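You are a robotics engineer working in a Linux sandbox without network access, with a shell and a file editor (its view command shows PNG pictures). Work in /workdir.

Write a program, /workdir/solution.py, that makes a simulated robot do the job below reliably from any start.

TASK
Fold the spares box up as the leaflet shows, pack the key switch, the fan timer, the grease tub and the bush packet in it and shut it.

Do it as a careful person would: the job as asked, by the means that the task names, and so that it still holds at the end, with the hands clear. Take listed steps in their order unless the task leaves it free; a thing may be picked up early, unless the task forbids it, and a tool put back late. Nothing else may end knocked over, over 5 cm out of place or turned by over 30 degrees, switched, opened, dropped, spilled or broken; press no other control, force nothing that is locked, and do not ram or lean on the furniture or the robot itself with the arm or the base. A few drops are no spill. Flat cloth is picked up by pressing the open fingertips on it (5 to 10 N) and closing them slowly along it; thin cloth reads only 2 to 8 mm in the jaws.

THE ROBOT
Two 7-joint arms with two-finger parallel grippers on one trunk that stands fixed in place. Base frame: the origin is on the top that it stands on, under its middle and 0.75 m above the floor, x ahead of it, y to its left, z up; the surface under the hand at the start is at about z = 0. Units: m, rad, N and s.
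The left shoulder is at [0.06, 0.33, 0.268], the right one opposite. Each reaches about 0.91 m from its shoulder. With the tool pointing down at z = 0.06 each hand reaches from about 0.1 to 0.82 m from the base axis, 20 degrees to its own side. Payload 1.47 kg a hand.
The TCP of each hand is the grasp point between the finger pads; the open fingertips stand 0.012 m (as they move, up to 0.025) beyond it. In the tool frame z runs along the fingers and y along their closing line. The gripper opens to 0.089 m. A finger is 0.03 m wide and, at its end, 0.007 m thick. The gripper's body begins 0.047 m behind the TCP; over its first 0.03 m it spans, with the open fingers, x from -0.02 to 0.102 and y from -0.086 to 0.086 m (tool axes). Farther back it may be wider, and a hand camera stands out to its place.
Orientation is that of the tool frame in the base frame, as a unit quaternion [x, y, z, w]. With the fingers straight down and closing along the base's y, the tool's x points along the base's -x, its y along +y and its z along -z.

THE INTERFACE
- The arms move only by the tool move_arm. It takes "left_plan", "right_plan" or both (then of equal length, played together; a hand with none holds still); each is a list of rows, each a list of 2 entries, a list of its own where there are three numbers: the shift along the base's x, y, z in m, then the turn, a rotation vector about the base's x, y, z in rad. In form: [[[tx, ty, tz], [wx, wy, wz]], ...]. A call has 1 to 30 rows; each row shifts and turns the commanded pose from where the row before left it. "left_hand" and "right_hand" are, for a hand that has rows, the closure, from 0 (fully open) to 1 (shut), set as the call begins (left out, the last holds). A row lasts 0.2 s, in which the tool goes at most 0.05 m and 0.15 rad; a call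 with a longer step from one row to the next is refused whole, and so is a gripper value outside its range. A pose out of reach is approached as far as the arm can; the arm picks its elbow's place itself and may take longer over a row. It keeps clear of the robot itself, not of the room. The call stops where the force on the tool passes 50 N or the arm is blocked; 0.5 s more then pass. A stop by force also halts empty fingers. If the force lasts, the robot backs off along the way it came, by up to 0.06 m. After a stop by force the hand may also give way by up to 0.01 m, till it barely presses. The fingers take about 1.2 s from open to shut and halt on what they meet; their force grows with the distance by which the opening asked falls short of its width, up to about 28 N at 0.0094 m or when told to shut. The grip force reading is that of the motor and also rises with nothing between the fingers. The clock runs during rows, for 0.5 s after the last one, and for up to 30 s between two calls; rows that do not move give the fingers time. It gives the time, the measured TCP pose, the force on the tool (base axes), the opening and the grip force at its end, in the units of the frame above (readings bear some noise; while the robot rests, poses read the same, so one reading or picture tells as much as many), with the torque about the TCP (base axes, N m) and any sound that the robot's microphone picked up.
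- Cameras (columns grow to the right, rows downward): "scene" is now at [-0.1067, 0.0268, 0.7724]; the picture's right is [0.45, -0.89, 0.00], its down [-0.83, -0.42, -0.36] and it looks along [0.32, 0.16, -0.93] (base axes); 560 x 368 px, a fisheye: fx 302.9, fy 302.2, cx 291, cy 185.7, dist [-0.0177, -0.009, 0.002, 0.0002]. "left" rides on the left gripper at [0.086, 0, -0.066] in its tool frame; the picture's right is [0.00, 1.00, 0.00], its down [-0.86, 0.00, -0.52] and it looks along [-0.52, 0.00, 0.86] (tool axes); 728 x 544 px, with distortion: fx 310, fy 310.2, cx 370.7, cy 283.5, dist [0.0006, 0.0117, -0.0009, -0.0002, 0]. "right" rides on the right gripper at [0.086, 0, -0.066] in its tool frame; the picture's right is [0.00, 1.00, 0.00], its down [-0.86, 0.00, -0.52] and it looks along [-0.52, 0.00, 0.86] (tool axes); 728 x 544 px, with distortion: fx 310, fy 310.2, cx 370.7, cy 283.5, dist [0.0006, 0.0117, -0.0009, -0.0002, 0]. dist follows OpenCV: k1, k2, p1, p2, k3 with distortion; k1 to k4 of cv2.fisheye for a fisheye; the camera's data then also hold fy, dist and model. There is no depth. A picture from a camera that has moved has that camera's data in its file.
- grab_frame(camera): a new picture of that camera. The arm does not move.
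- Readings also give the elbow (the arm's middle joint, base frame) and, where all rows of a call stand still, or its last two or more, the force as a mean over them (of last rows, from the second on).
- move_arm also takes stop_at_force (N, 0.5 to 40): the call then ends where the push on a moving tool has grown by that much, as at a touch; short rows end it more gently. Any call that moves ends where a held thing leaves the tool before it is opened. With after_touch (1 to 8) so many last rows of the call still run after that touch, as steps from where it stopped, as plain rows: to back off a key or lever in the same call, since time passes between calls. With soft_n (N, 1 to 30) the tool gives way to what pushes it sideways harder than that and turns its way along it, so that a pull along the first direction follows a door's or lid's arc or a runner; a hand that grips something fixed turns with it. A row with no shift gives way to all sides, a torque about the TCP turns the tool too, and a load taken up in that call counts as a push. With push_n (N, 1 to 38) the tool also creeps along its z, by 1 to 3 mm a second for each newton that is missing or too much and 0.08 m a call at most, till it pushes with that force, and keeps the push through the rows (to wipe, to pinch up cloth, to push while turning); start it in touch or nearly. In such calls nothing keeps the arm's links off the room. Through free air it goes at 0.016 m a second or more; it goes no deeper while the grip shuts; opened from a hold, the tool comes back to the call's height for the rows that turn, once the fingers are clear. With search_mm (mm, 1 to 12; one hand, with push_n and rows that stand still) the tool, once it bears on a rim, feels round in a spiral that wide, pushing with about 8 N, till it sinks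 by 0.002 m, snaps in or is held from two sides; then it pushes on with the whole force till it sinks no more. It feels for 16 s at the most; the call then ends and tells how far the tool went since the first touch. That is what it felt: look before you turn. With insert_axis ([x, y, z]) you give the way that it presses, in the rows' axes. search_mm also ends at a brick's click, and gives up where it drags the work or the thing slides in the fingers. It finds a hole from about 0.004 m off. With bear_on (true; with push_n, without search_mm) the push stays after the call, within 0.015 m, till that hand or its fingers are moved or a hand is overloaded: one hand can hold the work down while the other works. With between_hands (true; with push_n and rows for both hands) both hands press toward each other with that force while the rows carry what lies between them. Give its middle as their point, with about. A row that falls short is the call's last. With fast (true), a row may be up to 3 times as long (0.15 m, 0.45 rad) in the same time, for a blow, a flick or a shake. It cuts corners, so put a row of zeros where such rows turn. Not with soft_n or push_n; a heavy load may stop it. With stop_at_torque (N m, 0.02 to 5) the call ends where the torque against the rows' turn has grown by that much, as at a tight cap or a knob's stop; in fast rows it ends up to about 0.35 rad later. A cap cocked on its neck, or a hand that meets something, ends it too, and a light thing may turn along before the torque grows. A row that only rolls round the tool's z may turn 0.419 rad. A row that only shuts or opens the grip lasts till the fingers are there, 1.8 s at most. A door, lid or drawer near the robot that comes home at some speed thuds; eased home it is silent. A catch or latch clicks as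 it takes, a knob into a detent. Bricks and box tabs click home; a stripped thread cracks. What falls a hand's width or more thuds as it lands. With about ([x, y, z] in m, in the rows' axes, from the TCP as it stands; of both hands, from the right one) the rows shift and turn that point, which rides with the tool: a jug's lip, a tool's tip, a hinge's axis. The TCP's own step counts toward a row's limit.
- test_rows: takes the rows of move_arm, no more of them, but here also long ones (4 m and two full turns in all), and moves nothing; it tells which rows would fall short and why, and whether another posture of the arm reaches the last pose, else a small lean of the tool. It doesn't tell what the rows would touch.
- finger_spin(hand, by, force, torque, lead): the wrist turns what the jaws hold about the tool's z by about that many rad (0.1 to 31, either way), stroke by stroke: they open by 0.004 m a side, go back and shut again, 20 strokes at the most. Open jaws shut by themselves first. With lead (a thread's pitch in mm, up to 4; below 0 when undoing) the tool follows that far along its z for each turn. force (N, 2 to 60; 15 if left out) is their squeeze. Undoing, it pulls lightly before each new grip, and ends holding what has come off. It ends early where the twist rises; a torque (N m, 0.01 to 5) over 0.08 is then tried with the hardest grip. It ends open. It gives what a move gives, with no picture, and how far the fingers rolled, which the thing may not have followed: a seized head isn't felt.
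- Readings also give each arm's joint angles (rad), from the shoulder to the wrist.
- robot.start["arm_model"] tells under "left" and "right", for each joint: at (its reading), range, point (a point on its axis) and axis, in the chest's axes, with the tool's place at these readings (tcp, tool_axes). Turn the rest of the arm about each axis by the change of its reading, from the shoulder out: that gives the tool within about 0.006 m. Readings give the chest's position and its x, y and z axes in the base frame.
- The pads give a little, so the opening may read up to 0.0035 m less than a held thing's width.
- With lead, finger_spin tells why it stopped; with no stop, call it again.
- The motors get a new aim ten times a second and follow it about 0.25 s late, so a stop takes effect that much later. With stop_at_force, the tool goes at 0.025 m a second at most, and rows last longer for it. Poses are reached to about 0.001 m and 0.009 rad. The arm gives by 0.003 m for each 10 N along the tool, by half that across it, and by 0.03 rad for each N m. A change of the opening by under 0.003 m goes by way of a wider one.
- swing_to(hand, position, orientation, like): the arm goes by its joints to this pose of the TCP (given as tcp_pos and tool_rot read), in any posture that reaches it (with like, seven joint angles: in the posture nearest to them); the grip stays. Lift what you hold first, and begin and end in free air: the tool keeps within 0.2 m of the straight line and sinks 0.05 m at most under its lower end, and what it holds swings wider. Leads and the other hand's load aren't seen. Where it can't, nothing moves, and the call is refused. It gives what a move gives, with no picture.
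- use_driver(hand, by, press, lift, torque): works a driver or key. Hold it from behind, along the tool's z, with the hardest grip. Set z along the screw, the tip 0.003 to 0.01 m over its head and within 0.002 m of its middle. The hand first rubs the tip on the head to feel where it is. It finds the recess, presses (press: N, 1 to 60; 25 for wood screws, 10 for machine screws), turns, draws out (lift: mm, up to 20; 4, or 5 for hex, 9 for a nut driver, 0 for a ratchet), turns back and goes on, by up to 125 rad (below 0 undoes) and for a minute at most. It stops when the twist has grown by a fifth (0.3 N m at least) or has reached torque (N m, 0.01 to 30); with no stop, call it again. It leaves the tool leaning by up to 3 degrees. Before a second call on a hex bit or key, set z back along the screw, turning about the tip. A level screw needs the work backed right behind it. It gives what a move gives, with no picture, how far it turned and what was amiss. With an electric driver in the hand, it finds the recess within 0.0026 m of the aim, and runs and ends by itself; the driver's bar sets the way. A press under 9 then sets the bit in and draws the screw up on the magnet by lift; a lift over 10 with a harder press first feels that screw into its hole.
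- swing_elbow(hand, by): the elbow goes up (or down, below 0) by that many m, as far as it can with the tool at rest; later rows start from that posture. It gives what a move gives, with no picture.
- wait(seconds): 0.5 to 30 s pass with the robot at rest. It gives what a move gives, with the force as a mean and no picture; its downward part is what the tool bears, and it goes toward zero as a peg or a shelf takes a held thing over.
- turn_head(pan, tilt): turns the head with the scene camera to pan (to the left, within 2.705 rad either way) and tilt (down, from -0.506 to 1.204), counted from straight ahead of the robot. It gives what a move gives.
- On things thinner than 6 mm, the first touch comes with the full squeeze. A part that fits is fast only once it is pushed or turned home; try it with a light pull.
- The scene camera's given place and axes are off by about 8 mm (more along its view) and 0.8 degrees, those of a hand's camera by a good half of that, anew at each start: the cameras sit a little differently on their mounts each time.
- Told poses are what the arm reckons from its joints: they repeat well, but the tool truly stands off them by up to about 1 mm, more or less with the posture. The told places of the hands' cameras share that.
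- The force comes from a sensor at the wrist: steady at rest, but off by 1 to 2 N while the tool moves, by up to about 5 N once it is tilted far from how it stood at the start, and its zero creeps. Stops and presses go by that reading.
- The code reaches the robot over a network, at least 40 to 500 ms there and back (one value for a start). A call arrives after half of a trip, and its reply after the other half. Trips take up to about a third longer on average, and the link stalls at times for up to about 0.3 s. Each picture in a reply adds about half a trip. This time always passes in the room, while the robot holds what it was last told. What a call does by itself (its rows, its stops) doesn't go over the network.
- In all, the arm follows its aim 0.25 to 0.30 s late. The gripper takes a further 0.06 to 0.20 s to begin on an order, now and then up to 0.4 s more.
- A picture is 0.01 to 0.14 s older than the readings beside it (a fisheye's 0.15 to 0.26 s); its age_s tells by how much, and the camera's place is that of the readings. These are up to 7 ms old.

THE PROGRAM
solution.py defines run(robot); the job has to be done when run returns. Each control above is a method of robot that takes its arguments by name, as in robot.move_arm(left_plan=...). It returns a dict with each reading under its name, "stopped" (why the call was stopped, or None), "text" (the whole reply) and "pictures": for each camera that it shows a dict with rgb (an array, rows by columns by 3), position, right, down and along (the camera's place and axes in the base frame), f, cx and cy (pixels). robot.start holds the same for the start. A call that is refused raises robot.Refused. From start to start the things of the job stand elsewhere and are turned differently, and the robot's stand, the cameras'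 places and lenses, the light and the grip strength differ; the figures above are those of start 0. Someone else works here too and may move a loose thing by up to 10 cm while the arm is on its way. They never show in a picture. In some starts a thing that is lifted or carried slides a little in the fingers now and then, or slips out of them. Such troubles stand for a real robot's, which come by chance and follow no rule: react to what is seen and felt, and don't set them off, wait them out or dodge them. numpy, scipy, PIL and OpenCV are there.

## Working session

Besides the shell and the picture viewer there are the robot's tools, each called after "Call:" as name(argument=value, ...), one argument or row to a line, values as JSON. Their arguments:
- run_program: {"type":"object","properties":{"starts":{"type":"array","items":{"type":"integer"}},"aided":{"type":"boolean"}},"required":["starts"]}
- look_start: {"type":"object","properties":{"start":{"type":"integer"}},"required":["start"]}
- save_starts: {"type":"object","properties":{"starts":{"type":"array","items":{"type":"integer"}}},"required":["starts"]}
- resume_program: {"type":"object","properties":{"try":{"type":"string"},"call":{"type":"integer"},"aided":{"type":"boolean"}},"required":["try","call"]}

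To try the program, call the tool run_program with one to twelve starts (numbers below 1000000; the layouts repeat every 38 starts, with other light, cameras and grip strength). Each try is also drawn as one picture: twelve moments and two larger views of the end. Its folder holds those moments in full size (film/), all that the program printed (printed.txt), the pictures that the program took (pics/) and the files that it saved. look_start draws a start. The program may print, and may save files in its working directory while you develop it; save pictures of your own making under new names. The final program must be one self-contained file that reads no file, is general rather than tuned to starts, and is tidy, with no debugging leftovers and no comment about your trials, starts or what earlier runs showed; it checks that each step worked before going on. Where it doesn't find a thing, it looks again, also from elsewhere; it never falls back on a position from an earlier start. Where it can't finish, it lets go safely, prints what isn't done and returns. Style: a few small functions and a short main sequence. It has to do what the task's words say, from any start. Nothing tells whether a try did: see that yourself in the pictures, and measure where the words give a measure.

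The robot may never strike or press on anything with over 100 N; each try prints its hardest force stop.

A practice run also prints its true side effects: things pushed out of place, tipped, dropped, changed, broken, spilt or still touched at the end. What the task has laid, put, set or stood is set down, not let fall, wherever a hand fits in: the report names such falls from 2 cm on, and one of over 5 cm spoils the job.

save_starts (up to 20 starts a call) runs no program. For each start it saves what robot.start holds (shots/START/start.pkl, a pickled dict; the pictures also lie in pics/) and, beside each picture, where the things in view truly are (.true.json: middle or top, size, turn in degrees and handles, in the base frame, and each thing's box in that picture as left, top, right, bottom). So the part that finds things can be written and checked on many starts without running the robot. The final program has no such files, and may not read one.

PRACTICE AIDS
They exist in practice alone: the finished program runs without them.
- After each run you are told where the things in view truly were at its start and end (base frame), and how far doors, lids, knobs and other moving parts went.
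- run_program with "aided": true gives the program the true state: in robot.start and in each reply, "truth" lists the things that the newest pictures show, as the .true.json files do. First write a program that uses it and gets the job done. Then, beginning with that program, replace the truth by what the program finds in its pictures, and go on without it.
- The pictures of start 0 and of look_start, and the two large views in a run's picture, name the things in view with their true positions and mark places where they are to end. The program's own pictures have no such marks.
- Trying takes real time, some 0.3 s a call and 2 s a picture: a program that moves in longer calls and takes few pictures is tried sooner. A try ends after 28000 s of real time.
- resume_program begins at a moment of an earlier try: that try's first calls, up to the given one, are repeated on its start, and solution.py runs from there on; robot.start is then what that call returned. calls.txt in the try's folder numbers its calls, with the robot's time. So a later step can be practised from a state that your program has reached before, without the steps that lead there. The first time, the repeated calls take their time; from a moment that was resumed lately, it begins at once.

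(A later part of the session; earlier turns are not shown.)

```bash
cd /workdir && wc -l src/* && cat src/40_pack.py src/90_main.py src/26_things.py
```

```text
  210 src/10_motion.py
  207 src/20_vision.py
  106 src/24_table.py
   47 src/26_things.py
   87 src/28_bench.py
  471 src/30_ops.py
  114 src/40_pack.py
   31 src/90_main.py
 1273 total


CARRY = 72.0


def grip_on(found, azimuth, z):
    return np.array([*found[:2], z, azimuth, *lean_off(LEFT, found[:2])])


def grip_azimuths(found, period):
    """The ways in which the left hand can take a thing; first those with room for its camera and level jaws."""
    def cost(azimuth):
        room = distance(np.array([*BASES.values(), (0, 0)]), found[:2] + 100 * unit(azimuth)).min()
        return max(200 - room, 0) + abs(azimuth - 90) / 10 + abs(lean_off(LEFT, found[:2]) @ unit(azimuth + 90))

    azimuths = np.arange(found[2] % period - 180, 180, period)
    return sorted(azimuths[(np.abs(azimuths) < 130) & (np.abs(azimuths - heading(LEFT, found[:2])) < 155)], key=cost)


def within(bench, around, radius):
    """The cells near a place where a thing can lie: about the tray, in the box or on the free table."""
    cells, lid = GROUND[..., :2], footprint([across([(130, -330), (130, -70)])], bench.box) > 0
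    usable = (distance(cells, bench.tray[:2]) < 190) | (bench.room > -12) & (cells[..., 0] < 440)
    return usable & ~lid & (distance(cells, around[:2]) < radius)


def find_thing(bench, thing, around, tries):
    """Looks for a thing near a place, from another side at each try."""
    bearing = heading(LEFT, around[:2])
    spot = BASES[LEFT] + max(distance(around[:2], BASES[LEFT]) + 40, 240) * unit(bearing)
    azimuth = min(bearing + (0, -70, 60)[tries % 3], 120)
    bench.arms.hover({LEFT: np.array([min(spot[0], 380), spot[1], HIGH, azimuth, 0, 0]),
                      RIGHT: bench.pose((20, -290), HIGH, -90)})
    return search_thing(bench.view(LEFT), thing, within(bench, around, 230))


def reach_for(bench, thing, found, tries):
    """Brings the left hand down over a thing, looking again on the way; gives the pose to grip it in."""
    for look in range(4):
        if found is None:
            break
        azimuths = grip_azimuths(found, thing.period)
        above = grip_on(found, azimuths[(tries + 1) // 2 % len(azimuths)], 130)
        bench.arms.travel({LEFT: above}, z=130, width=thing.width + (22, 9)[tries % 2])
        found = search_thing(bench.view(LEFT), thing, within(bench, found, 150))
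        if found is None:
            break
        twist = (found[2] - above[3] + thing.period / 2) % thing.period - thing.period / 2
        shift = distance(found[:2], above[:2])
        if shift < 20 and abs(twist) < 20:
            bench.arms.move(LEFT, grip_on(found, above[3] + twist, 54))
            if still_there(bench.view(LEFT), thing, found) or look > 1 and shift < 6:
                on_tray = np.abs(turned(found[:2] - bench.tray[:2], -bench.tray[2])).max() < 100
                return grip_on(found, above[3] + twist, 6 + (TRAY_FLOOR if on_tray else CARD))
    return None


def holds(arms):
    return 15 < arms.width(LEFT) < 60


def take(arms, grip):
    """Grips a thing from above and lifts it; tells whether it is in the jaws."""
    opening = arms.width(LEFT)
    arms.touch(LEFT, grip + [0, 0, np.hypot(*grip[4:]) / 4, 0, 0, 0], force=4, step=5)
    log('down', grip, arms.pose(LEFT)[2], arms.force(LEFT))
    if arms.pose(LEFT)[2] < grip[2] + 8:
        arms.move(LEFT, *[arms.aim[LEFT]] * 5, width=0)
        log('grip', arms.width(LEFT), arms.force(LEFT))
        if holds(arms):
            arms.move(LEFT, arms.raised(LEFT, CARRY), step=15)
            return holds(arms)
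        let_go(arms, LEFT, opening)
    return False


def lower(arms, pose):
    """Carries what the left hand holds over the pose and lowers it; tells whether it came to stand there."""
    way = np.linspace(arms.aim[LEFT], [*pose[:2], CARRY, *pose[3:]], 7)[1:]
    arrived = arms.move(LEFT, *[kept_off(LEFT, point) for point in way[:-1]], way[-1], step=30)
    log('carried', arms.width(LEFT), arms.force(LEFT), arms.pose(LEFT))
    if arrived and holds(arms):
        arms.touch(LEFT, pose - [0, 0, 9, 0, 0, 0], force=4, step=5)
        log('set', arms.pose(LEFT)[2] - pose[2], arms.width(LEFT), arms.force(LEFT))
    return holds(arms) and arms.pose(LEFT)[2] < pose[2] + 12


def pack(bench, name, tries):
    """Tries to put one thing in its place in the box, and else puts it back; tells whether it is packed."""
    mark(bench, name)
    arms, thing, packed = bench.arms, THINGS[name], False
    around = bench.tray if tries % 4 == 2 else bench.lost.get(name, bench.tray)
    grip = reach_for(bench, thing, find_thing(bench, thing, around, tries), tries)
    truly(name, grip)
    if grip is not None and take(arms, grip):
        packed = lower(arms, bench.pose(thing.slot, CARD + 6, 90, (0, grip[4:] @ unit(grip[3]))))
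        if not packed and holds(arms):
            arms.lift(LEFT, CARRY)
            lower(arms, grip)
        bench.lost[name] = arms.pose(LEFT)
        let_go(arms, LEFT, arms.width(LEFT) + 8)
    arms.lift(LEFT, HIGH)
    bench.look()
    truly(name, bench.pose(thing.slot, 0, 90))
    return packed


def pack_things(bench):
    """Packs the things in turn; one that is hemmed in waits till the others are gone."""
    rest = list(THINGS)
    for first in range(0, 8, 2):
        rest = [name for name in rest if not (pack(bench, name, first) or pack(bench, name, first + 1))]
    if rest:
        raise Unfinished('the ' + ' and the '.join(rest) + ' could not be packed')


def fold_box(bench):
    for name in ('far side', 'near side'):
        fold(bench, name, fold_side, 87, 82)
    for name in ('near back ear', 'far back ear', 'far front ear', 'near front ear'):
        fold(bench, name, fold_ear, 91, 86)
    fold_front(bench)
    fold(bench, 'far wing', fold_wing, 86, 84)
    fold(bench, 'tuck', fold_tuck, 79, 66)
    fold(bench, 'near wing', fold_wing, 86, 83.5)
    fold(bench, 'back wall', lift_lid, 20, 15, ['lid'])
    fold(bench, 'back wall', raise_back, 44, 30)


def shut_box(bench):
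    fold(bench, 'lid', shut_lid, 92, 168, ['back wall'])


def run(robot):
    bench = Bench(Arms(robot))
    steps = {'lay the blank ready': prepare, 'fold the box': fold_box, 'pack it': pack_things, 'shut it': shut_box}
    try:
        for name, step in list(steps.items()):
            step(bench)
            del steps[name]
        log('DONE')
    except (Unfinished, robot.Refused) as trouble:
        log('NOT DONE', trouble)
        bench.arms.withdraw()
        print(f'Stopped, as {trouble}. Not done: {", ".join(steps)}.')


def oblong(length, width):
    return across([(length / 2, -width / 2), (length / 2, width / 2)])


def pale(view):
    return ramp(view.colour, 0.28, 0.16) * ramp(view.light / (cv2.blur(view.light, (75, 75)) + 1), 1.0, 1.2)


def keys(view):
    return cv2.dilate(np.maximum(pale(view), ramp(-view.tint[..., 1], 0.2, 0.4)), np.ones((3, 3)))


def yellow(view):
    return ramp(view.tint @ [-0.35, 1], 0.01, 0.07) * ramp(view.tint @ [1, -1], 0.03, 0.12)


def blue(view):
    matt = ramp(-view.tint[..., 0] - np.abs(view.tint[..., 1]), 0.1, 0.25)
    return np.maximum(matt, ndimage.binary_fill_holes(ndimage.binary_closing(matt > 0.5, iterations=6)))


# What marks a thing's top, the top's outline and height, the turn after which it looks the same,
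# the thing's width between the jaws and its place in the box.
Thing = namedtuple('Thing', 'marks outline height period width slot')
THINGS = {
    'key switch': Thing(keys, oblong(64, 16), 26, 180, 26, (-56, -12)),
    'fan timer': Thing(pale, oblong(40, 40), 18, 90, 44, (-5, -38)),
    'grease tub': Thing(yellow, 21 * unit(np.arange(0, 360, 15)).T, 27, 30, 46, (-5, 19)),
    'bush packet': Thing(blue, oblong(53, 33), 18, 180, 36, (51, -10)),
}


def search_thing(view, thing, allowed):
    """The place of a thing's top among the allowed cells, or None where the view doesn't show one."""
    evidence = from_above([view], thing.marks, TRAY_FLOOR + thing.height)
    found, merit = search_shape(evidence, [thing.outline], range(0, thing.period, 5), 2, allowed)
    log('  thing', found, 100 * merit)
    return found if merit > 0.3 else None


def still_there(view, thing, found):
    evidence = from_above([view], thing.marks, TRAY_FLOOR + thing.height)
    merit = search_shape(evidence, [thing.outline], found[2:], 0, distance(GROUND[..., :2], found[:2]) < 6)[1]
    log('  still', 100 * merit)
    return merit > 0.68
```

```bash
cd /workdir && cat src/10_motion.py src/20_vision.py; cat dev/mk.sh dev/sum.sh dev/shim.py
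```

```text
from collections import namedtuple

import cv2
import numpy as np
from scipy import ndimage
from scipy.spatial.transform import Rotation

LEFT, RIGHT = 'left', 'right'
OTHER = {LEFT: RIGHT, RIGHT: LEFT}
BASES = {LEFT: np.array([60, 330]), RIGHT: np.array([60, -330])}
TIP = 24.0
HALF_FINGER = 15.4
WRIST = 271.0
NEAREST = 215.0
HIGH = 225.0


class Unfinished(Exception):
    """A step of the job could not be done."""


def unit(degrees):
    return np.array([np.cos(np.radians(degrees)), np.sin(np.radians(degrees))])


def distance(points, point):
    return np.linalg.norm(points - point, axis=-1)


def turned(points, degrees):
    c, s = unit(degrees)
    return np.asarray(points, float) @ np.array([[c, s], [-s, c]])


def heading(hand, xy):
    """The direction from an arm's base to a place on the table."""
    away = np.asarray(xy) - BASES[hand]
    return np.degrees(np.arctan2(away[..., 1], away[..., 0]))


def lack(hand, xy):
    """The shift that takes a place out to where the arm's wrist is clear of its own base."""
    return max(NEAREST - distance(xy, BASES[hand]), 0) * unit(heading(hand, xy))


def kept_off(hand, pose):
    return pose + [*lack(hand, pose[:2]), 0, 0, 0, 0]


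def lean_off(hand, xy):
    return np.degrees(lack(hand, xy) / WRIST)


def lean_turn(lean):
    return Rotation.from_rotvec([-lean[1], lean[0], 0], degrees=True)


def attitude(pose):
    return lean_turn(pose[4:]) * Rotation.from_euler('xz', [180, pose[3]], degrees=True)


def tcp(pose):
    return (pose[:3] - attitude(pose).apply([0, 0, TIP])) / 1000


def place(frame, xy, z, azimuth, lean=(0, 0)):
    """A hand pose given in a frame (x, y, yaw) on the table."""
    return np.array([*(frame[:2] + turned(xy, frame[2])), z, azimuth + frame[2], *turned(lean, frame[2])])


def shortening(width):
    """How far fingers opened to this width end short of shut ones."""
    return 54.2 - np.sqrt(55 ** 2 - (width / 2 - 9) ** 2)


def row_count(span, step, turn):
    most = turn if np.abs(np.delete(span, 3)).max() > 1e-6 else 22
    return int(max(np.linalg.norm(span[:3]) / step, np.linalg.norm(span[3:]) / most)) + 1


def rows(poses):
    return [[(tcp(b) - tcp(a)).tolist(), (attitude(b) * attitude(a).inv()).as_rotvec().tolist()]
            for a, b in zip(poses, poses[1:])]


class Arms:
    def __init__(self, robot):
        self.robot, self.reply, self.clicks = robot, dict(robot.start), 0
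        self.aim = {hand: self.pose(hand) for hand in (LEFT, RIGHT)}

    def pose(self, hand):
        rotation = Rotation.from_quat(self.reply[hand + '_tool_rot'])
        down = rotation.apply([0, 0, 1])
        slant = np.hypot(down[0], down[1]) + 1e-9
        lean = -down[:2] / slant * np.degrees(np.arctan2(slant, -down[2]))
        x = (lean_turn(lean).inv() * rotation).apply([1, 0, 0])
        least = -225 if hand == LEFT else -135
        azimuth = (np.degrees(np.arctan2(x[1], x[0])) - least) % 360 + least
        return np.array([*(1000 * np.array(self.reply[hand + '_tcp_pos']) + TIP * down), azimuth, *lean])

    def force(self, hand):
        return np.array(self.reply[hand + '_contact_force'])

    def width(self, hand):
        return 1000 * self.reply[hand + '_width']

    def play(self, paths, step=44, turn=8, width=None, **options):
        """Moves the hands through their poses, in step with each other; tells whether they got to the end."""
        line = [np.array([self.aim[hand] for hand in paths])]
        for poses in map(np.array, zip(*paths.values())):
            count = max(row_count(span, step, turn) for span in poses - line[-1])
            line += list(np.linspace(line[-1], poses, count + 1)[1:])
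        if width is not None:
            widths = width if isinstance(width, dict) else dict.fromkeys(paths, width)
            options.update({hand + '_hand': float(np.clip(1 - widths[hand] / 89, 0, 1)) for hand in paths})
        for first in range(0, len(line) - 1, 30):
            plans = {hand + '_plan': rows(np.array(line)[first:first + 31, i]) for i, hand in enumerate(paths)}
            self.reply.update(self.robot.move_arm(**plans, **options))
            self.clicks += self.reply.pop('heard', '').count('click')
            short = bool(self.reply['stopped']) or 'out of reach' in self.reply['text']
            if short:
                break
        for hand, poses in paths.items():
            self.aim[hand] = self.pose(hand) if short or 'push_n' in options else poses[-1]
        return not short

    def move(self, hand, *poses, **options):
        return self.play({hand: poses}, **options)

    def insist(self, hand, *poses, **options):
        """Moves, and goes again where the call ends early."""
        return any(self.move(hand, *poses, **options) for _ in range(3))

    def touch(self, hand, pose, force=2.0, step=3):
        """Goes toward the pose till the hand meets something; tells whether it did."""
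        self.move(hand, pose, step=step, stop_at_force=force)
        return bool(self.reply['stopped'])

    def raised(self, hand, z):
        pose = self.aim[hand].copy()
        pose[2] = max(pose[2], z)
        return pose

    def over(self, hand, pose, z):
        """The way to a pose from above, crossing at height z or more; the hand spins where it is highest."""
        start, above = self.raised(hand, z), pose.copy()
        above[2] = max(pose[2], z)
        spun = (start if start[2] >= above[2] else above).copy()
        bearing = heading(hand, spun[:2])
        spun[3] = np.clip(above[3] if start[2] >= above[2] else start[3], bearing - 165, bearing + 165)
        return [start, kept_off(hand, (start + spun) / 2), spun, kept_off(hand, (spun + above) / 2), above, pose]

    def travel(self, goals, z=70, slack=4, **options):
        """Takes the hands over what stands on the table to their goals."""
        for _ in range(3):
            arrived = self.play({hand: self.over(hand, pose, z) for hand, pose in goals.items()}, **options)
            self.aim.update({hand: self.pose(hand) for hand in goals})
            if arrived and self.play({hand: [pose] for hand, pose in goals.items()}):
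                return
        if max(distance(self.pose(hand), pose) for hand, pose in goals.items()) > slack:
            raise Unfinished('a hand did not get to its place')

    def lift(self, hand, z=70):
        self.insist(hand, self.raised(hand, z))
        self.aim[hand] = self.pose(hand)

    def withdraw(self):
        """Sets down or lets go of whatever a hand has in its jaws, and takes both hands up."""
        for hand in (LEFT, RIGHT):
            self.aim[hand] = pose = self.pose(hand)
            if self.reply[hand + '_grip_force'] > 8 and self.width(hand) > 1:
                if self.width(hand) > 15:
                    self.touch(hand, np.array([*pose[:2], 2, *pose[3:]]), force=4, step=5)
                self.move(hand, *[self.aim[hand]] * 5, width=self.width(hand) + 12)
            self.lift(hand, HIGH)

    def swing(self, hand, pose):
        """Goes to the pose by the joints, with the elbow straight over the line from the shoulder to the hand."""
        side, bearing = -1 if hand == LEFT else 1, heading(hand, pose[:2])
        try:
            self.reply.update(self.robot.swing_to(
                hand=hand, position=tcp(pose).tolist(), orientation=attitude(pose).as_quat().tolist(),
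                like=[side * np.radians(bearing), 0, 0, 2.5, 0, 0.8, side * np.radians(bearing - pose[3])]))
            self.aim[hand] = self.pose(hand)
        except self.robot.Refused:
            log('swing refused')
            self.travel({hand: pose}, z=110, slack=50)

    def hover(self, goals, by_joints=False):
        """Takes the hands, shut, to places high over the table, and sets their elbows straight there."""
        goals = {hand: kept_off(hand, pose) for hand, pose in goals.items()}
        if not by_joints:
            self.travel(goals, z=110, slack=50, width=0)
        for hand, pose in goals.items():
            if by_joints or abs(self.reply[hand + '_joint angles'][2]) > 0.3:
                self.swing(hand, pose)

    def press(self, hand, force, give, rounds):
        """Moves on, by give mm for each newton that is missing, till what the hand touches pushes back so hard."""
        for _ in range(rounds):
            shift = np.clip(give * (self.force(hand) - force), -6, 6)
            self.move(hand, *[self.aim[hand] + [*shift, 0, 0, 0]] * 2, step=4)

    def bear(self, hand, force):
        """Presses down, and keeps pressing till that hand is moved again."""
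        self.press(hand, [0, 0, force], 0.2, 4)
        log('pressed', self.force(hand), self.pose(hand))
        along = force * np.cos(np.radians(np.hypot(*self.aim[hand][4:])))
        self.move(hand, *[self.aim[hand]] * 3, push_n=float(along), bear_on=True)
        log('bear', self.force(hand), self.pose(hand))


def mirrored(points):
    return [(-x, y) for x, y in points][::-1]


def across(points):
    return points + mirrored(points)


def paired(name, parent, outward, hinge, outline):
    return {'far ' + name: (parent.replace('side', 'far side'), outward, hinge, outline),
            'near ' + name: (parent.replace('side', 'near side'), 180 - outward, hinge, mirrored(outline))}


# The blank in the box frame (x away from the robot, y toward the front wall).
# Each panel: what it hangs on, the direction it points in, its hinge's distance and its outline.
PANELS = {
    'base': (None, 0, 0, across([(86.5, -71.5), (86.5, 71.5)])),
    **paired('side', 'base', 0, 86.5, [(86.5, -69), (131, -69), (131, 69), (86.5, 69)]),
    **paired('front ear', 'side', 90, 68, [(89, 68), (129, 68), (129, 106.5), (119, 126.3), (89, 126.3)]),
    **paired('back ear', 'side', -90, 68, [(89, -120.3), (119, -120.3), (129, -100.5), (129, -68), (89, -68)]),
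    'front wall': ('base', 90, 71.5, across([(88, 71.5), (88, 117)])),
    'wall top': ('front wall', 90, 117, across([(88, 117), (84, 124)])),
    'inner wall': ('wall top', 90, 124, across([(83.5, 124), (80.3, 166), (63, 166), (61, 169), (32, 169), (30, 166)])),
    'back wall': ('base', -90, 71.5, across([(88, -117), (88, -71.5)])),
    'lid': ('back wall', -90, 117, across([(82, -249.5), (82, -117)])),
    **paired('wing', 'lid', 0, 82, [(82, -242), (118.4, -228), (118.4, -162), (109, -146), (99, -133), (82, -123)]),
    'tuck': ('lid', -90, 249.5, across([(65.3, -285.5), (76.3, -249.5)])),
}
CARD = 3.0
ANGLES = range(1, 100, 8)
MEASURED_WITH = {'back wall': 'lid', 'lid': 'back wall', 'front wall': 'wall top'}


def ramp(values, low, high):
    return np.clip((values - low) / (high - low), 0, 1)


def rim(outline, spacing):
    """Points along an anticlockwise outline, with their outward normals."""
    points, normals = [], []
    for a, b in zip(np.array(outline), np.roll(outline, -1, 0)):
        length = np.linalg.norm(b - a)
        count = int(length / spacing) + 1
        points += [a + (b - a) * (i + 0.5) / count for i in range(count)]
        normals += [turned((b - a) / length, -90)] * count
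    return np.array(points), np.array(normals)


RIMS = {name: rim(panel[3], 4) for name, panel in PANELS.items()}


def panel_frames(box, folds):
    """For each panel the matrix that takes (x, y, off its middle plane, 1) to the base frame."""
    frames = {None: np.eye(4)}
    frames[None][:2, :2], frames[None][:3, 3] = turned(np.eye(2), -box[2]), [*box[:2], CARD / 2]
    for name, (parent, outward, hinge, _) in PANELS.items():
        out, bend = np.append(unit(outward), 0), np.eye(4)
        bend[:3, :3] = cv2.Rodrigues(np.array([out[1], -out[0], 0]) * np.radians(folds.get(name, 0.0)))[0]
        bend[:3, 3] = hinge * (out - bend[:3, :3] @ out)
        frames[name] = frames[parent] @ bend
    return frames


def on_panel(frame, xy, off=0.0):
    return np.asarray(xy, float) @ frame[:3, :2].T + off * frame[:3, 2] + frame[:3, 3]


class View:
    """A picture with its camera; mount corrects the camera's told place (mm) and axes (degrees)."""

    def __init__(self, picture, mount, name=None):
        self.name, self.camera, self.mount = name, picture, mount
        self.eye = 1000 * np.array(picture['position'])
        self.rgb = cv2.GaussianBlur(picture['rgb'].astype(np.float32), (0, 0), 0.7)
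        red, green, blue = np.log(self.rgb + 8).transpose(2, 0, 1)
        tint = np.dstack([red - blue, 2 * green - red - blue])
        self.light = self.rgb.max(2)
        greys = tint[(np.abs(tint).max(2) < 0.25) & (self.light > 90)]
        self.tint = tint - np.median(np.vstack([greys, np.zeros((500, 2), np.float32)]), 0)
        self.colour = np.linalg.norm(self.tint, axis=2)
        self.white = ramp(self.colour, 0.42, 0.22) * ramp(self.light, 40, 60)
        self.wood = ramp(self.tint[..., 0], 0.22, 0.42) * (np.abs(self.tint[..., 1]) < 0.4)
        self.green = ramp(self.tint[..., 1], 0.25, 0.45) * (np.abs(self.tint[..., 0] + 0.25) < 0.45)

    def project(self, points):
        camera, k = self.camera, self.camera['dist']
        axes = cv2.Rodrigues(np.radians(self.mount[3:]))[0] @ [camera['right'], camera['down'], camera['along']]
        x, y, z = np.moveaxis((points - self.eye) @ axes.T + self.mount[:3], -1, 0)
        if camera['model'] == 'fisheye':
            angle = np.arctan2(np.hypot(x, y), z)
            scale = angle * np.polyval([*k[::-1], 1], angle ** 2) / (np.hypot(x, y) + 1e-9)
            x, y = x * scale, y * scale
        else:
            x, y = np.clip([x, y] / np.maximum(z, 1), -2, 2)
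            r2 = x * x + y * y
            scale = np.polyval([k[4], k[1], k[0], 1], r2) + 2 * (k[2] * y + k[3] * x)
            x, y = x * scale + k[3] * r2, y * scale + k[2] * r2
        return np.stack([camera['f'] * x + camera['cx'], camera['fy'] * y + camera['cy']], -1)

    def cover(self, polygons):
        mask = np.zeros(self.light.shape, np.float32)
        for polygon in polygons:
            cv2.fillPoly(mask, [np.round(16 * self.project(polygon)).astype(np.int32)], 1, shift=4)
        return mask


def sample(image, pixels):
    return cv2.remap(image, np.float32(pixels).reshape(len(pixels), -1, 2), None, cv2.INTER_LINEAR)


def find_edges(view, pixels, normals, reach):
    """Along each normal, the place where white card gives way to a colour, and whether there is one."""
    lines = pixels[:, None] + np.arange(-reach - 3, reach + 4)[:, None] * normals[:, None]
    white, colour, rgb = (sample(image, lines) for image in (view.white, view.colour, view.rgb))
    rise = colour[:, 5:-1] + colour[:, 6:] - colour[:, :-6] - colour[:, 1:-5]
    score = white[:, :-6] * white[:, 1:-5] * ramp(rise, 0.15, 0.6)
    step = ramp(colour[:, 4:-2] - colour[:, 2:-4], -0.5, 0.5)
    best = np.argmax(score * step * (1 - 0.4 * np.abs(np.linspace(-1, 1, 2 * reach + 1))), 1)
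    index = np.arange(len(pixels))
    window = rgb[index[:, None], best[:, None] + np.arange(7)]
    window -= window[:, -1:].copy()
    share = np.einsum('ijk,ik->ij', window, window[:, 0]) / (np.sum(window[:, 0] ** 2, 1)[:, None] + 1)
    offset = best - reach - 3.5 + np.clip(share, 0, 1).sum(1)
    return pixels + offset[:, None] * normals, score[index, best] > 0.3


def match_outline(view, box, folds, reach):
    """Pairs the box's expected silhouette with the picture's edges, but not on faces that the table tints."""
    frames = panel_frames(box, folds)
    faces = {name: CARD / 2 * np.sign((view.eye - frames[name][:3, 3]) @ frames[name][:3, 2]) for name in PANELS}
    outlines = {name: on_panel(frames[name], PANELS[name][3], faces[name]) for name in PANELS}
    tinted = [name for name in PANELS if faces[name] < 0 and frames[name][2, 2] > -0.3]
    cover, matches = view.cover(outlines.values()) + view.cover(map(outlines.get, tinted)), {}
    for name, (points, outward) in RIMS.items():
        pixels, along, beyond = (view.project(on_panel(frames[name], p, faces[name]))
                                 for p in (points, points + turned(outward, 90), points + outward))
        normals = turned(along - pixels, 90) / (np.linalg.norm(along - pixels, axis=1)[:, None] + 1e-9)
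        normals *= np.sign(np.sum(normals * (beyond - pixels), 1))[:, None]
        inside, *outside = sample(cover, pixels[:, None] + np.array([[-3], [3], [6]]) * normals[:, None]).T
        shown = (np.abs(inside - 1) < 0.1) & (sum(outside) < 0.1) & (sample(view.light, pixels)[:, 0] > 35)
        edges, found = find_edges(view, pixels, normals, reach)
        matches[name] = (faces[name], shown, found, edges, normals)
    return matches


def fit_box(views, box, folds, slack):
    """Fits the box's place and folds and, within slack, the mounts; also gives the share of the outline that fits."""
    names, mounts = [name for name in folds if folds[name]], {view.name: view.mount for view in views}
    start = np.concatenate([box, [folds[name] for name in names], *mounts.values()])
    spread = np.array([50, 50, 15] + [4] * len(names) + ([slack] * 3 + [slack / 10] * 3) * len(mounts))

    def unpack(values):
        fitted = dict(zip(mounts, values[3 + len(names):].reshape(-1, 6)))
        for view in views:
            view.mount = fitted[view.name]
        return values[:3], {**folds, **dict(zip(names, values[3:]))}

    def misses(values):
        frames, gaps = panel_frames(*unpack(values)), []
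        for view, matches in zip(views, pairings):
            points = np.vstack([on_panel(frames[name], RIMS[name][0], matches[name][0]) for name in PANELS])
            shown, found, edges, normals = (np.concatenate([m[i] for m in matches.values()]) for i in (1, 2, 3, 4))
            gaps.append(np.where(found, np.sum((edges - view.project(points)) * normals, 1), 99)[shown])
        return np.concatenate(gaps)

    values = start
    for reach in (22, 14, 8, 4, 4):
        pairings = [match_outline(view, *unpack(values), reach) for view in views]
        slopes = np.transpose([misses(values + 0.01 * step) - misses(values) for step in np.diag(spread)]) / 0.01
        for scale in (reach / 2, reach / 4, reach / 5):
            gaps = misses(values)
            weighted = slopes.T / (1 + (gaps / scale) ** 2) ** 2 / 4
            values = values - spread * np.linalg.solve(weighted @ slopes + np.eye(len(spread)),
                                                       weighted @ gaps + (values - start) / spread)
    gaps = misses(values)
    return *unpack(values), np.sum(np.abs(gaps) < 2) / max(len(gaps), 80)


def brown_lines(view):
    """How much each pixel is part of a thin line that is darker and warmer than what lies on both sides of it."""
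    dark = view.light / (cv2.morphologyEx(view.light, cv2.MORPH_CLOSE, np.ones((9, 9))) + 1)
    warm = cv2.morphologyEx(cv2.GaussianBlur(view.tint[..., 0], (0, 0), 0.8), cv2.MORPH_TOPHAT, np.ones((7, 7)))
    return ramp(dark, 0.92, 0.8) + ramp(warm, 0.02, 0.15)


def ear_angle(views, box, folds, name):
    """The angle at which the views show the cut edge along the top of an ear, unless it still sticks out."""
    edge = np.array([point for point, outward in zip(*RIMS[name]) if outward[0] * np.sign(point[0]) > 0.5])
    angles = np.arange(30, 116, 2)
    points = np.array([on_panel(panel_frames(box, {**folds, name: angle})[name], edge) for angle in angles])
    merits = np.prod([1 + sample(brown_lines(view), view.project(points)).sum(1) for view in views], 0)
    return likeliest_folds(views, box, {**folds, name: angles[merits.argmax()]},
                           [{name: angle} for angle in range(-34, 30, 8)])[name]


def likeliest_folds(views, box, folds, trials):
    """The folds as expected, unless one of the trials suits the views clearly better."""
    def merit(trial):
        matches = [match for view in views for match in match_outline(view, box, trial, 4).values()]
        return sum(np.sum(shown * (2 * found - 1)) for _, shown, found, _, _ in matches)

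    trials = [{**folds, **trial} for trial in trials]
    merits = np.array([merit(trial) for trial in trials])
    log('scan', merit(folds), merits if len(merits) < 20 else merits.max())
    return trials[merits.argmax()] if merits.max() > merit(folds) + 10 else folds
#!/bin/bash
# mk.sh            : whole program with logging
# mk.sh eN TRY CALL: dev/eN.py defines go(bench); resumes from the state marked at CALL of TRY
cd /workdir; cat src/*.py dev/shim.py > solution.py
if [ -z "$1" ]; then printf '\n_run = run\ndef run(robot):\n    _run(Spy(robot))\n' >> solution.py
elif [ -z "$2" ]; then cat dev/$1.py >> solution.py; printf '\ndef run(robot):\n    go(Bench(Arms(Spy(robot))))\n' >> solution.py
else cat dev/$1.py >> solution.py; printf '\ndef run(robot):\n    go(restored(robot, %s, "%s"))\n' ${4:-$3} "$(cat runs/$2/state_$3.txt)" >> solution.py; fi
python3 -c "import ast;ast.parse(open('solution.py').read())"
#!/bin/bash
# sum.sh RUN: one paragraph per start: steps with times, replies, outcome
for d in /workdir/runs/$1_*; do echo "--- ${d##*/}"; grep -E "==|DONE|  >|Error" $d/log.txt | sed -E 's/out of reach, approached as far as the arm can: row [0-9]+ \(row [0-9]+:/OOR/; s/; the commanded pose.*//; s/ +/ /g; s/== //; s/stopped in row [0-9]+/stop/; s/the force on the tool/F/' | grep -v -E "${2:-xxxx}" | cut -c1-95 | awk '{printf "%s|", $0} END {print ""}' | cut -c1-${3:-1500}; done

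# ---- development shim
import json, pickle, base64, zlib, traceback
np.set_printoptions(precision=1, suppress=True, linewidth=170)
LOG = open('log.txt', 'w', buffering=1); RAW = open('raw.txt', 'w', buffering=1)
CALLS = [0]; CLOCK = [0]; TRUTH = {}; FRESH = {}
def log(*a):
    print(f'[{CALLS[0]}]', *[np.round(x, 1) if isinstance(x, (float, np.floating, np.ndarray)) else x for x in a], file=LOG)
class Spy:
    def __init__(s, r, first=0): s.r = r; s.start = r.start; s.Refused = r.Refused; CALLS[0] = first; s.note(r.start)
    def note(s, r):
        CLOCK[0] = r.get('clock', CLOCK[0])
        for t in r.get('truth') or []: TRUTH[t['name'].replace('spares box ', '')] = t; FRESH[t['name'].replace('spares box ', '')] = CALLS[0]
    def __getattr__(s, name):
        def f(**kw):
            r = getattr(s.r, name)(**kw); CALLS[0] += 1; s.note(r)
            print(json.dumps(dict({k: v for k, v in r.items() if k not in ('pictures', 'text', 'arm_model')}, call=CALLS[0], name=name, opts={k: v for k, v in kw.items() if 'plan' not in k}), default=lambda o: o.tolist()), file=RAW)
            if name != 'grab_frame':
                for l in r['text'].split('\n'):
                    if l and not l.startswith(('clock', 'left_', 'right_', 'chest', 'head', 'left joints', 'right joints')) and 'changed by as much as was asked' not in l and 'stops so far' not in l: log('  >', l[:200])
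            return r
        return f
SHORT = {'left side': 'far side', 'right side': 'near side', 'left front ear': 'far front ear', 'right front ear': 'near front ear', 'left back ear': 'far back ear', 'right back ear': 'near back ear', 'front wall': 'front wall', 'wall top': 'wall top', 'inner wall': 'inner wall',
         'back wall': 'back wall', 'lid': 'lid', 'left lid wing': 'far wing', 'right lid wing': 'near wing', 'lid flap': 'tuck'}
def abbr(n): return ''.join(w[0] for w in n.split()).upper()
def true_folds(age=3): return {SHORT[n]: t['now'] for n, t in TRUTH.items() if n in SHORT and CALLS[0] - FRESH[n] <= age}
def snap(arms, cam, quiet=False):
    arms.robot.grab_frame(camera=cam)
    if not quiet: log('   snap', true_box(), *[f'{abbr(n)}={a:.0f}' for n, a in sorted(true_folds(0).items()) if abs(a) > 0.9 and n in ('back wall', 'lid', 'tuck', 'far wing', 'near wing', 'wall top')])
    return True
def true_box():
    t = TRUTH.get('spares box')
    return np.array([t['centre'][0] * 1000, t['centre'][1] * 1000, t['yaw'] % 360 - 180]) if t else np.zeros(3)
def report(bench, box, folds, quality):
    T = true_folds(); err = box - true_box(); err[2] = (err[2] + 180) % 360 - 180
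    log(f'  fit q={100 * quality:.0f}', box, 'err', err if TRUTH else '', *[f'{abbr(n)}={folds.get(n, 0):.0f}/{T[n]:.0f}' if n in T else f'{abbr(n)}={folds[n]:.0f}' for n in PANELS if folds.get(n) or abs(T.get(n, 0)) > 2])
def mark(bench, name):
    log('==', name, f't={CLOCK[0]:.0f}')
    state = dict(bench.__dict__, arms=None, room=np.clip(bench.room, -120, 120).astype(np.int8), aim=bench.arms.aim)
    open(f'state_{CALLS[0]}.txt', 'w').write(base64.b64encode(zlib.compress(pickle.dumps(state))).decode())
def restored(robot, call, text):
    bench = Bench(Arms(Spy(robot, call))); state = pickle.loads(zlib.decompress(base64.b64decode(text))); state.pop('aim')
    bench.__dict__.update(state, arms=bench.arms, room=state['room'].astype(float)); return bench
def truly(name, pose):
    t = TRUTH.get(name)
    if t and pose is not None:
        d = turned(np.array(t['centre'][:2]) * 1000 - pose[:2], -pose[3]); per = THINGS[name].period
        log('  truly', name, 'along/across', d, 'yaw', (t['yaw'] - pose[3] + per / 2) % per - per / 2, 'z', t['foot_top_z'], 'tilt', t['tilt'], 'age', CALLS[0] - FRESH[name])
```

View /workdir/runs/053_start113/pics/479_left.png

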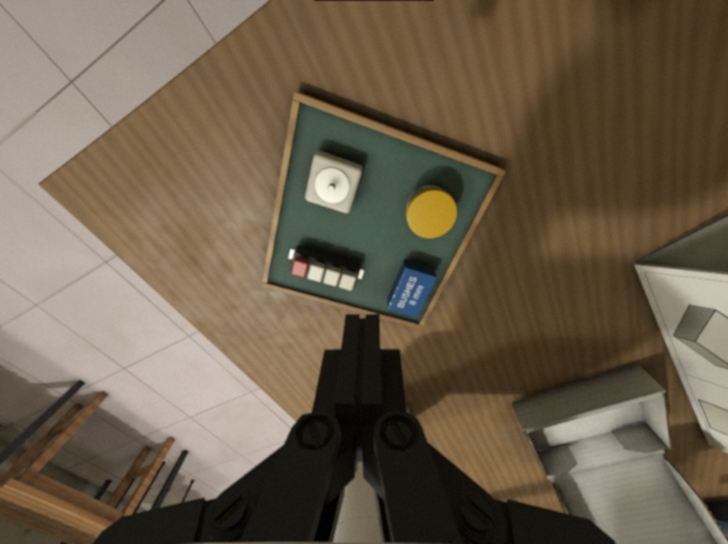

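```bash
cd /workdir && cat src/24_table.py src/28_bench.py; sed -n '/\[424\]/,$p' runs/053_start113/log.txt | head -30; cat dev/cam.py
```

```text
CELL = 4.0
GROUND = np.dstack(np.meshgrid(np.arange(-200, 700, CELL), np.arange(-800, 900, CELL), 0.0, indexing='ij'))
TRAY, TRAY_FLOOR = np.array(across([(100, -100), (100, 100)])), 8.0
BLANK = np.vstack([rim(panel[3], 40)[0] for panel in PANELS.values()])
FLAT_ROOM = np.vstack([BLANK, [(171, -45), (171, 45), (0, 207)]])
SIDED_ROOM = np.vstack([BLANK[BLANK[:, 0] < 119], [(140, -110), (140, 110), (-171, -40), (-171, 40), (0, 207)]])
EARED_ROOM = np.vstack([BLANK[np.abs(BLANK[:, 0]) < 119], [(-8, 207), (8, 207)]])
WALLED = np.vstack([rim(across([(88, -248), (88, 73)]), 25)[0], rim(PANELS['tuck'][3], 40)[0],
                    [(0, 95), (-118, -162), (-118, -228)]])
FAR_WING_ROOM = np.vstack([WALLED, [(118, -162), (118, -228), (155, -178)]])
NEAR_WING_ROOM = np.vstack([WALLED, [(-155, -178), (-25, -325), (100, 0), (100, -175)]])


def from_above(views, pick, z=0):
    """The most that any view shows of something at each cell of the table, at height z."""
    return np.max([sample(np.float32(pick(view)), view.project(GROUND + [0, 0, z])) for view in views], 0)


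def box_outlines(folds):
    frames = panel_frames([0, 0, 0], folds)
    return [on_panel(frames[name], panel[3])[:, :2] for name, panel in PANELS.items()]


def footprint(outlines, frame, corner=GROUND[0, 0, :2], shape=GROUND.shape[:2]):
    mask = np.zeros(shape, np.float32)
    for outline in outlines:
        cells = (frame[:2] + turned(outline, frame[2]) - corner) / CELL
        cv2.fillPoly(mask, [np.round(cells[:, ::-1]).astype(np.int32)], 1)
    return mask


def search_shape(evidence, outlines, yaws, margin=5, allowed=np.abs(GROUND[..., 0] - 220) <= 240):
    """The place on the table where a shape best fills the evidence for it, with none around it, and how well."""
    found = []
    for yaw in yaws:
        shape = footprint(outlines, np.array([0, 0, yaw]), -82 * CELL, (165, 165))
        border = cv2.dilate(shape, np.ones((2 * margin + 1,) * 2)) - shape
        score = cv2.filter2D(evidence, -1, (shape - 2 * border) / shape.sum(), borderType=cv2.BORDER_CONSTANT)
        score[~allowed] = -np.inf
        found.append((score.max(), *GROUND.reshape(-1, 3)[score.argmax(), :2], yaw))
    return np.array(max(found)[1:]), max(found)[0]


def search_box(views, folds, last):
    """The box's rough place; once it has folds, it is only sought near its last place."""
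    evidence = np.where(from_above(views, lambda v: v.wood) > 0.5, -1, from_above(views, lambda v: v.white))
    if not folds:
        return search_shape(evidence, box_outlines(folds), range(-180, 180, 3))[0]
    around = distance(GROUND[..., :2], last[:2]) < 130
    return search_shape(evidence, box_outlines(folds), last[2] + np.arange(-45, 46, 3), allowed=around)[0]


def search_tray(views):
    green, wood = (from_above(views, pick, TRAY_FLOOR) for pick in (lambda v: v.green, lambda v: v.wood))
    return search_shape(green - 0.3 * wood * (1 - green), [0.94 * TRAY], range(0, 90, 2))[0]


def free_room(views, box, folds, tray):
    """For each cell, how far the nearest of the other things on the table is (below 0 within one)."""
    own = cv2.dilate(footprint(box_outlines(folds), box), np.ones((7, 7))) > 0
    coloured = from_above(views, lambda v: (v.colour > 0.3) & (v.wood < 0.1)) > 0.5
    upright = (from_above(views, lambda v: v.white) > 0.5) & (GROUND[..., 0] > 390) & ~own
    taken = (coloured | upright) & (from_above(views, lambda v: v.wood) < 0.95)
    taken = ndimage.binary_closing(ndimage.binary_opening(taken, iterations=2), iterations=6)
    taken |= footprint([0.94 * TRAY], tray) > 0
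    return CELL * (ndimage.distance_transform_edt(~taken) - ndimage.distance_transform_edt(taken)) - 12


def spread_out(points, places):
    """Points of the box frame in the base frame, for each of many places of the box."""
    flat = np.asarray(points, float) @ [1, 1j]
    moved = flat * np.exp(1j * np.radians(places[..., 2:])) + places[..., :1] + 1j * places[..., 1:2]
    return np.stack([moved.real, moved.imag], -1)


def clearance(room, points, places):
    cells = np.clip((spread_out(points, places) - GROUND[0, 0, :2]) / CELL + 0.5, 0, np.array(room.shape) - 1)
    return room[cells[..., 0].astype(int), cells[..., 1].astype(int)].min(-1)


def best_place(room, points, wish):
    """A place with room for these points of the box frame: as near to the wished one as may be."""
    places = np.stack(np.meshgrid(np.arange(240, 380, 5), np.arange(-260, 261, 5), np.arange(-15, 16, 5)), -1)
    places = places.reshape(-1, 3).astype(float)
    cost = 8 * np.maximum(6 - clearance(room, points, places), 0) + np.abs(places - [*wish, 0]) @ [1, 0.5, 3]
    return places[cost.argmin()]


def slide_path(room, start, goal):
    """A short way for the flat blank that keeps it off the other things, as many places."""
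    def lay(stops):
        ends = np.concatenate([np.broadcast_to(start, (len(stops), 1, 3)), stops,
                               np.broadcast_to(goal, (len(stops), 1, 3))], 1)
        return np.concatenate([np.linspace(ends[:, i], ends[:, i + 1], 17, axis=1)[:, 1:] for i in range(3)], 1)

    random, best = np.random.default_rng(0), np.linspace(start, goal, 4)[1:3]
    for scatter in (90, 90, 60, 40, 25, 15):
        stops = best + random.normal(size=(400, 2, 3)) * [scatter, scatter, scatter / 3]
        stops[0] = best
        paths = lay(stops)
        steps = np.linalg.norm(np.diff(paths, axis=1, prepend=np.broadcast_to(start, (400, 1, 3))) * [1, 1, 2], axis=2)
        trouble = np.maximum(20 - clearance(room, BLANK, paths), 0) + np.maximum(120 - paths[..., 0], 0) / 4
        best = stops[np.argmin(np.sum(steps * (1 + (trouble / 8) ** 2), 1))]
    return np.vstack([start, lay(best[None])[0]])


class Bench:
    """What the robot knows: the box's place and folds, the free room, and how its cameras sit."""

    def __init__(self, arms):
        self.arms, self.box, self.folds, self.tray, self.room, self.lost = arms, None, {}, None, None, {}
        self.mounts = {camera: np.zeros(6) for camera in (LEFT, RIGHT, 'scene')}

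    def view(self, camera):
        return View(self.arms.robot.grab_frame(camera=camera)['pictures'][camera], self.mounts[camera], camera)

    def pose(self, xy, z, azimuth, lean=(0, 0)):
        return place(self.box, xy, z, azimuth, lean)

    def leaning(self, hand, spots, lean=(0, 0), toward=None, least=NEAREST):
        """Adds to the lean till the wrist is far enough from its own base at these spots of the box frame."""
        away = np.array(spots) - turned(BASES[hand] - self.box[:2], -self.box[2])
        toward = away.mean(0) if toward is None else np.array(toward) * np.sign(away.mean(0) @ toward)
        leans = lean + np.arange(28)[:, None] * toward / np.linalg.norm(toward)
        wrists = away + WRIST * np.sin(np.radians(leans))[:, None]
        return leans[np.minimum(np.linalg.norm(wrists, axis=2).min(1), least).argmax()]

    def survey(self):
        """Looks over the whole table from several places."""
        arms, views = self.arms, []
        arms.play({hand: [arms.raised(hand, HIGH), np.array([min(pose[0], 320), pose[1], HIGH, *pose[3:]])]
                   for hand, pose in arms.aim.items()}, width=0)
        arms.reply.update(arms.robot.turn_head(pan=0.0, tilt=1.2))
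        for x, y, azimuth in ((280, 260, -150), (330, 340, 0), (300, 120, 0)):
            arms.hover({RIGHT: np.array([x, -y, HIGH, -azimuth, 0, 0]), LEFT: np.array([x, y, HIGH, azimuth, 0, 0])},
                       by_joints=not views)
            views += [self.view(camera) for camera in (LEFT, RIGHT, 'scene')[:2 + (y > 300)]]
        self.box, self.tray = search_box(views, self.folds, self.box), search_tray(views)
        self.room = free_room([view for view in views if view.camera['model'] != 'fisheye'],
                              self.box, self.folds, self.tray)
        log('survey', self.box, true_box(), self.tray)

    def update(self, views, name='', slack=1):
        """Takes the box's place, and the named fold, from the views; tells whether the box could be made out."""
        states = [{name: angle} for angle in ANGLES]
        if name in MEASURED_WITH:
            states = [{**state, MEASURED_WITH[name]: angle} for state in states for angle in ANGLES]

        def fit(guess):
            box, folds, quality = fit_box(views, guess, self.folds, slack)
            if name.endswith(' ear'):
                folds[name] = ear_angle(views, box, folds, name)
            elif name:
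                box, folds, quality = fit_box(views, box, likeliest_folds(views, box, folds, states), slack / 2)
            report(self, box, folds, quality)
            return box, folds, quality

        fits = [fit(self.box)]
        if fits[0][2] < 0.75:
            fits.append(fit(search_box(views, self.folds, self.box)))
        box, folds, quality = max(fits, key=lambda found: found[2])
        if quality > 0.6:
            self.box = box
            self.folds.update({part: folds.get(part, 0) for part in states[0] if part})
        return quality > 0.6

    def glance(self):
        """Finds the flat blank from where the hands are, even with a camera that is not yet calibrated."""
        return any(self.update([self.view(hand)], slack=3) for hand in (RIGHT, LEFT))

    def look(self, name=''):
        """Looks at the box with both hands from above, and measures the named fold."""
        for _ in range(3):
            self.arms.hover({LEFT: self.pose((0, 55), HIGH, 90), RIGHT: self.pose((0, -155), HIGH, -90)})
            if self.update([self.view(LEFT), self.view(RIGHT)], name):
                return
            self.survey()
        raise Unfinished('the box cannot be made out')

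    def calibrate(self, hand):
        """Finds how the hand's camera sits from views of the flat blank from all round."""
        side, views = 1 if hand == LEFT else -1, []
        for azimuth in (90, -30, -150):
            self.arms.hover({OTHER[hand]: self.pose((20, -50 - 240 * side), HIGH, -90 * side),
                             hand: self.pose((max(10, 305 - self.box[0]), -50 + 30 * side), 190, azimuth * side)})
            views.append(self.view(hand))
        box, _, quality = fit_box(views, self.box, {}, slack=3)
        log('calibrate', hand, views[0].mount * [1, 1, 1, 10, 10, 10], box, true_box(), 100 * quality)
        if quality > 0.6:
            self.box, self.mounts[hand] = box, views[0].mount
        return quality > 0.6
[424] scan 369 367
[424]   fit q=88 [354.2 190.4   0.5] err [0.2 0.4 0.5] FS=89 NS=88 FFE=90/90 NFE=90/90 FBE=96 NBE=86 FW=89/89 WT=90/86 IW=90/93 BW=46/43 L=2/6 FW=89/87 NW=83/86 T=77/78
[424] == key switch t=783
[428]   thing [104. 416.  75.] 33.1
[431]   thing [ 52. 396.  20.] 33.9
[432]   > left hand out of reach, approached as far as the arm can: row 16 (row 16: the arm would meet the robot's body; short by 0.028 m and 0.035 rad)
[433]   > left hand out of reach, approached as far as the arm can: row 14 (row 14: the arm would meet the robot's body; short by 0.027 m and 0.0 rad)
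[434]   > left hand out of reach, approached as far as the arm can: row 14 (row 14: the arm would meet the robot's body; short by 0.026 m and 0.0 rad)
[434] NOT DONE a hand did not get to its place
[435]   > left hand out of reach, approached as far as the arm can: row 1 (row 1: the arm would meet the robot's body; short by 0.02 m and 0.0 rad)
[436]   > left hand out of reach, approached as far as the arm can: row 1 (row 1: the arm would meet the robot's body; short by 0.042 m and 0.0 rad)
[437]   > left hand out of reach, approached as far as the arm can: row 1 (row 1: the arm would meet the robot's body; short by 0.042 m and 0.0 rad)
import json, numpy as np, cv2
from PIL import Image
def load(png):
    c=json.load(open(png[:-4]+'.json'))
    for k in ('position','right','down','along','dist'): c[k]=np.array(c[k],float)
    c['rgb']=np.array(Image.open(png).convert('RGB'))
    return c
def project(c,P):
    d=np.asarray(P,float)-c['position']
    x,y,z=d@c['right'],d@c['down'],d@c['along']
    k=c['dist']
    if c['model']=='fisheye':
        r=np.hypot(x,y)+1e-12; t=np.arctan2(r,z); t2=t*t
        s=t*(1+t2*(k[0]+t2*(k[1]+t2*(k[2]+t2*k[3]))))/r
        a,b=x*s,y*s
    else:
        z=np.maximum(z,1e-4)
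        x,y=x/z,y/z; r2=x*x+y*y; s=1+r2*(k[0]+r2*(k[1]+r2*k[4]))
        a=x*s+2*k[2]*x*y+k[3]*(r2+2*x*x); b=y*s+k[2]*(r2+2*y*y)+2*k[3]*x*y
    return np.stack([c['f']*a+c['cx'],c['fy']*b+c['cy']],-1)
```

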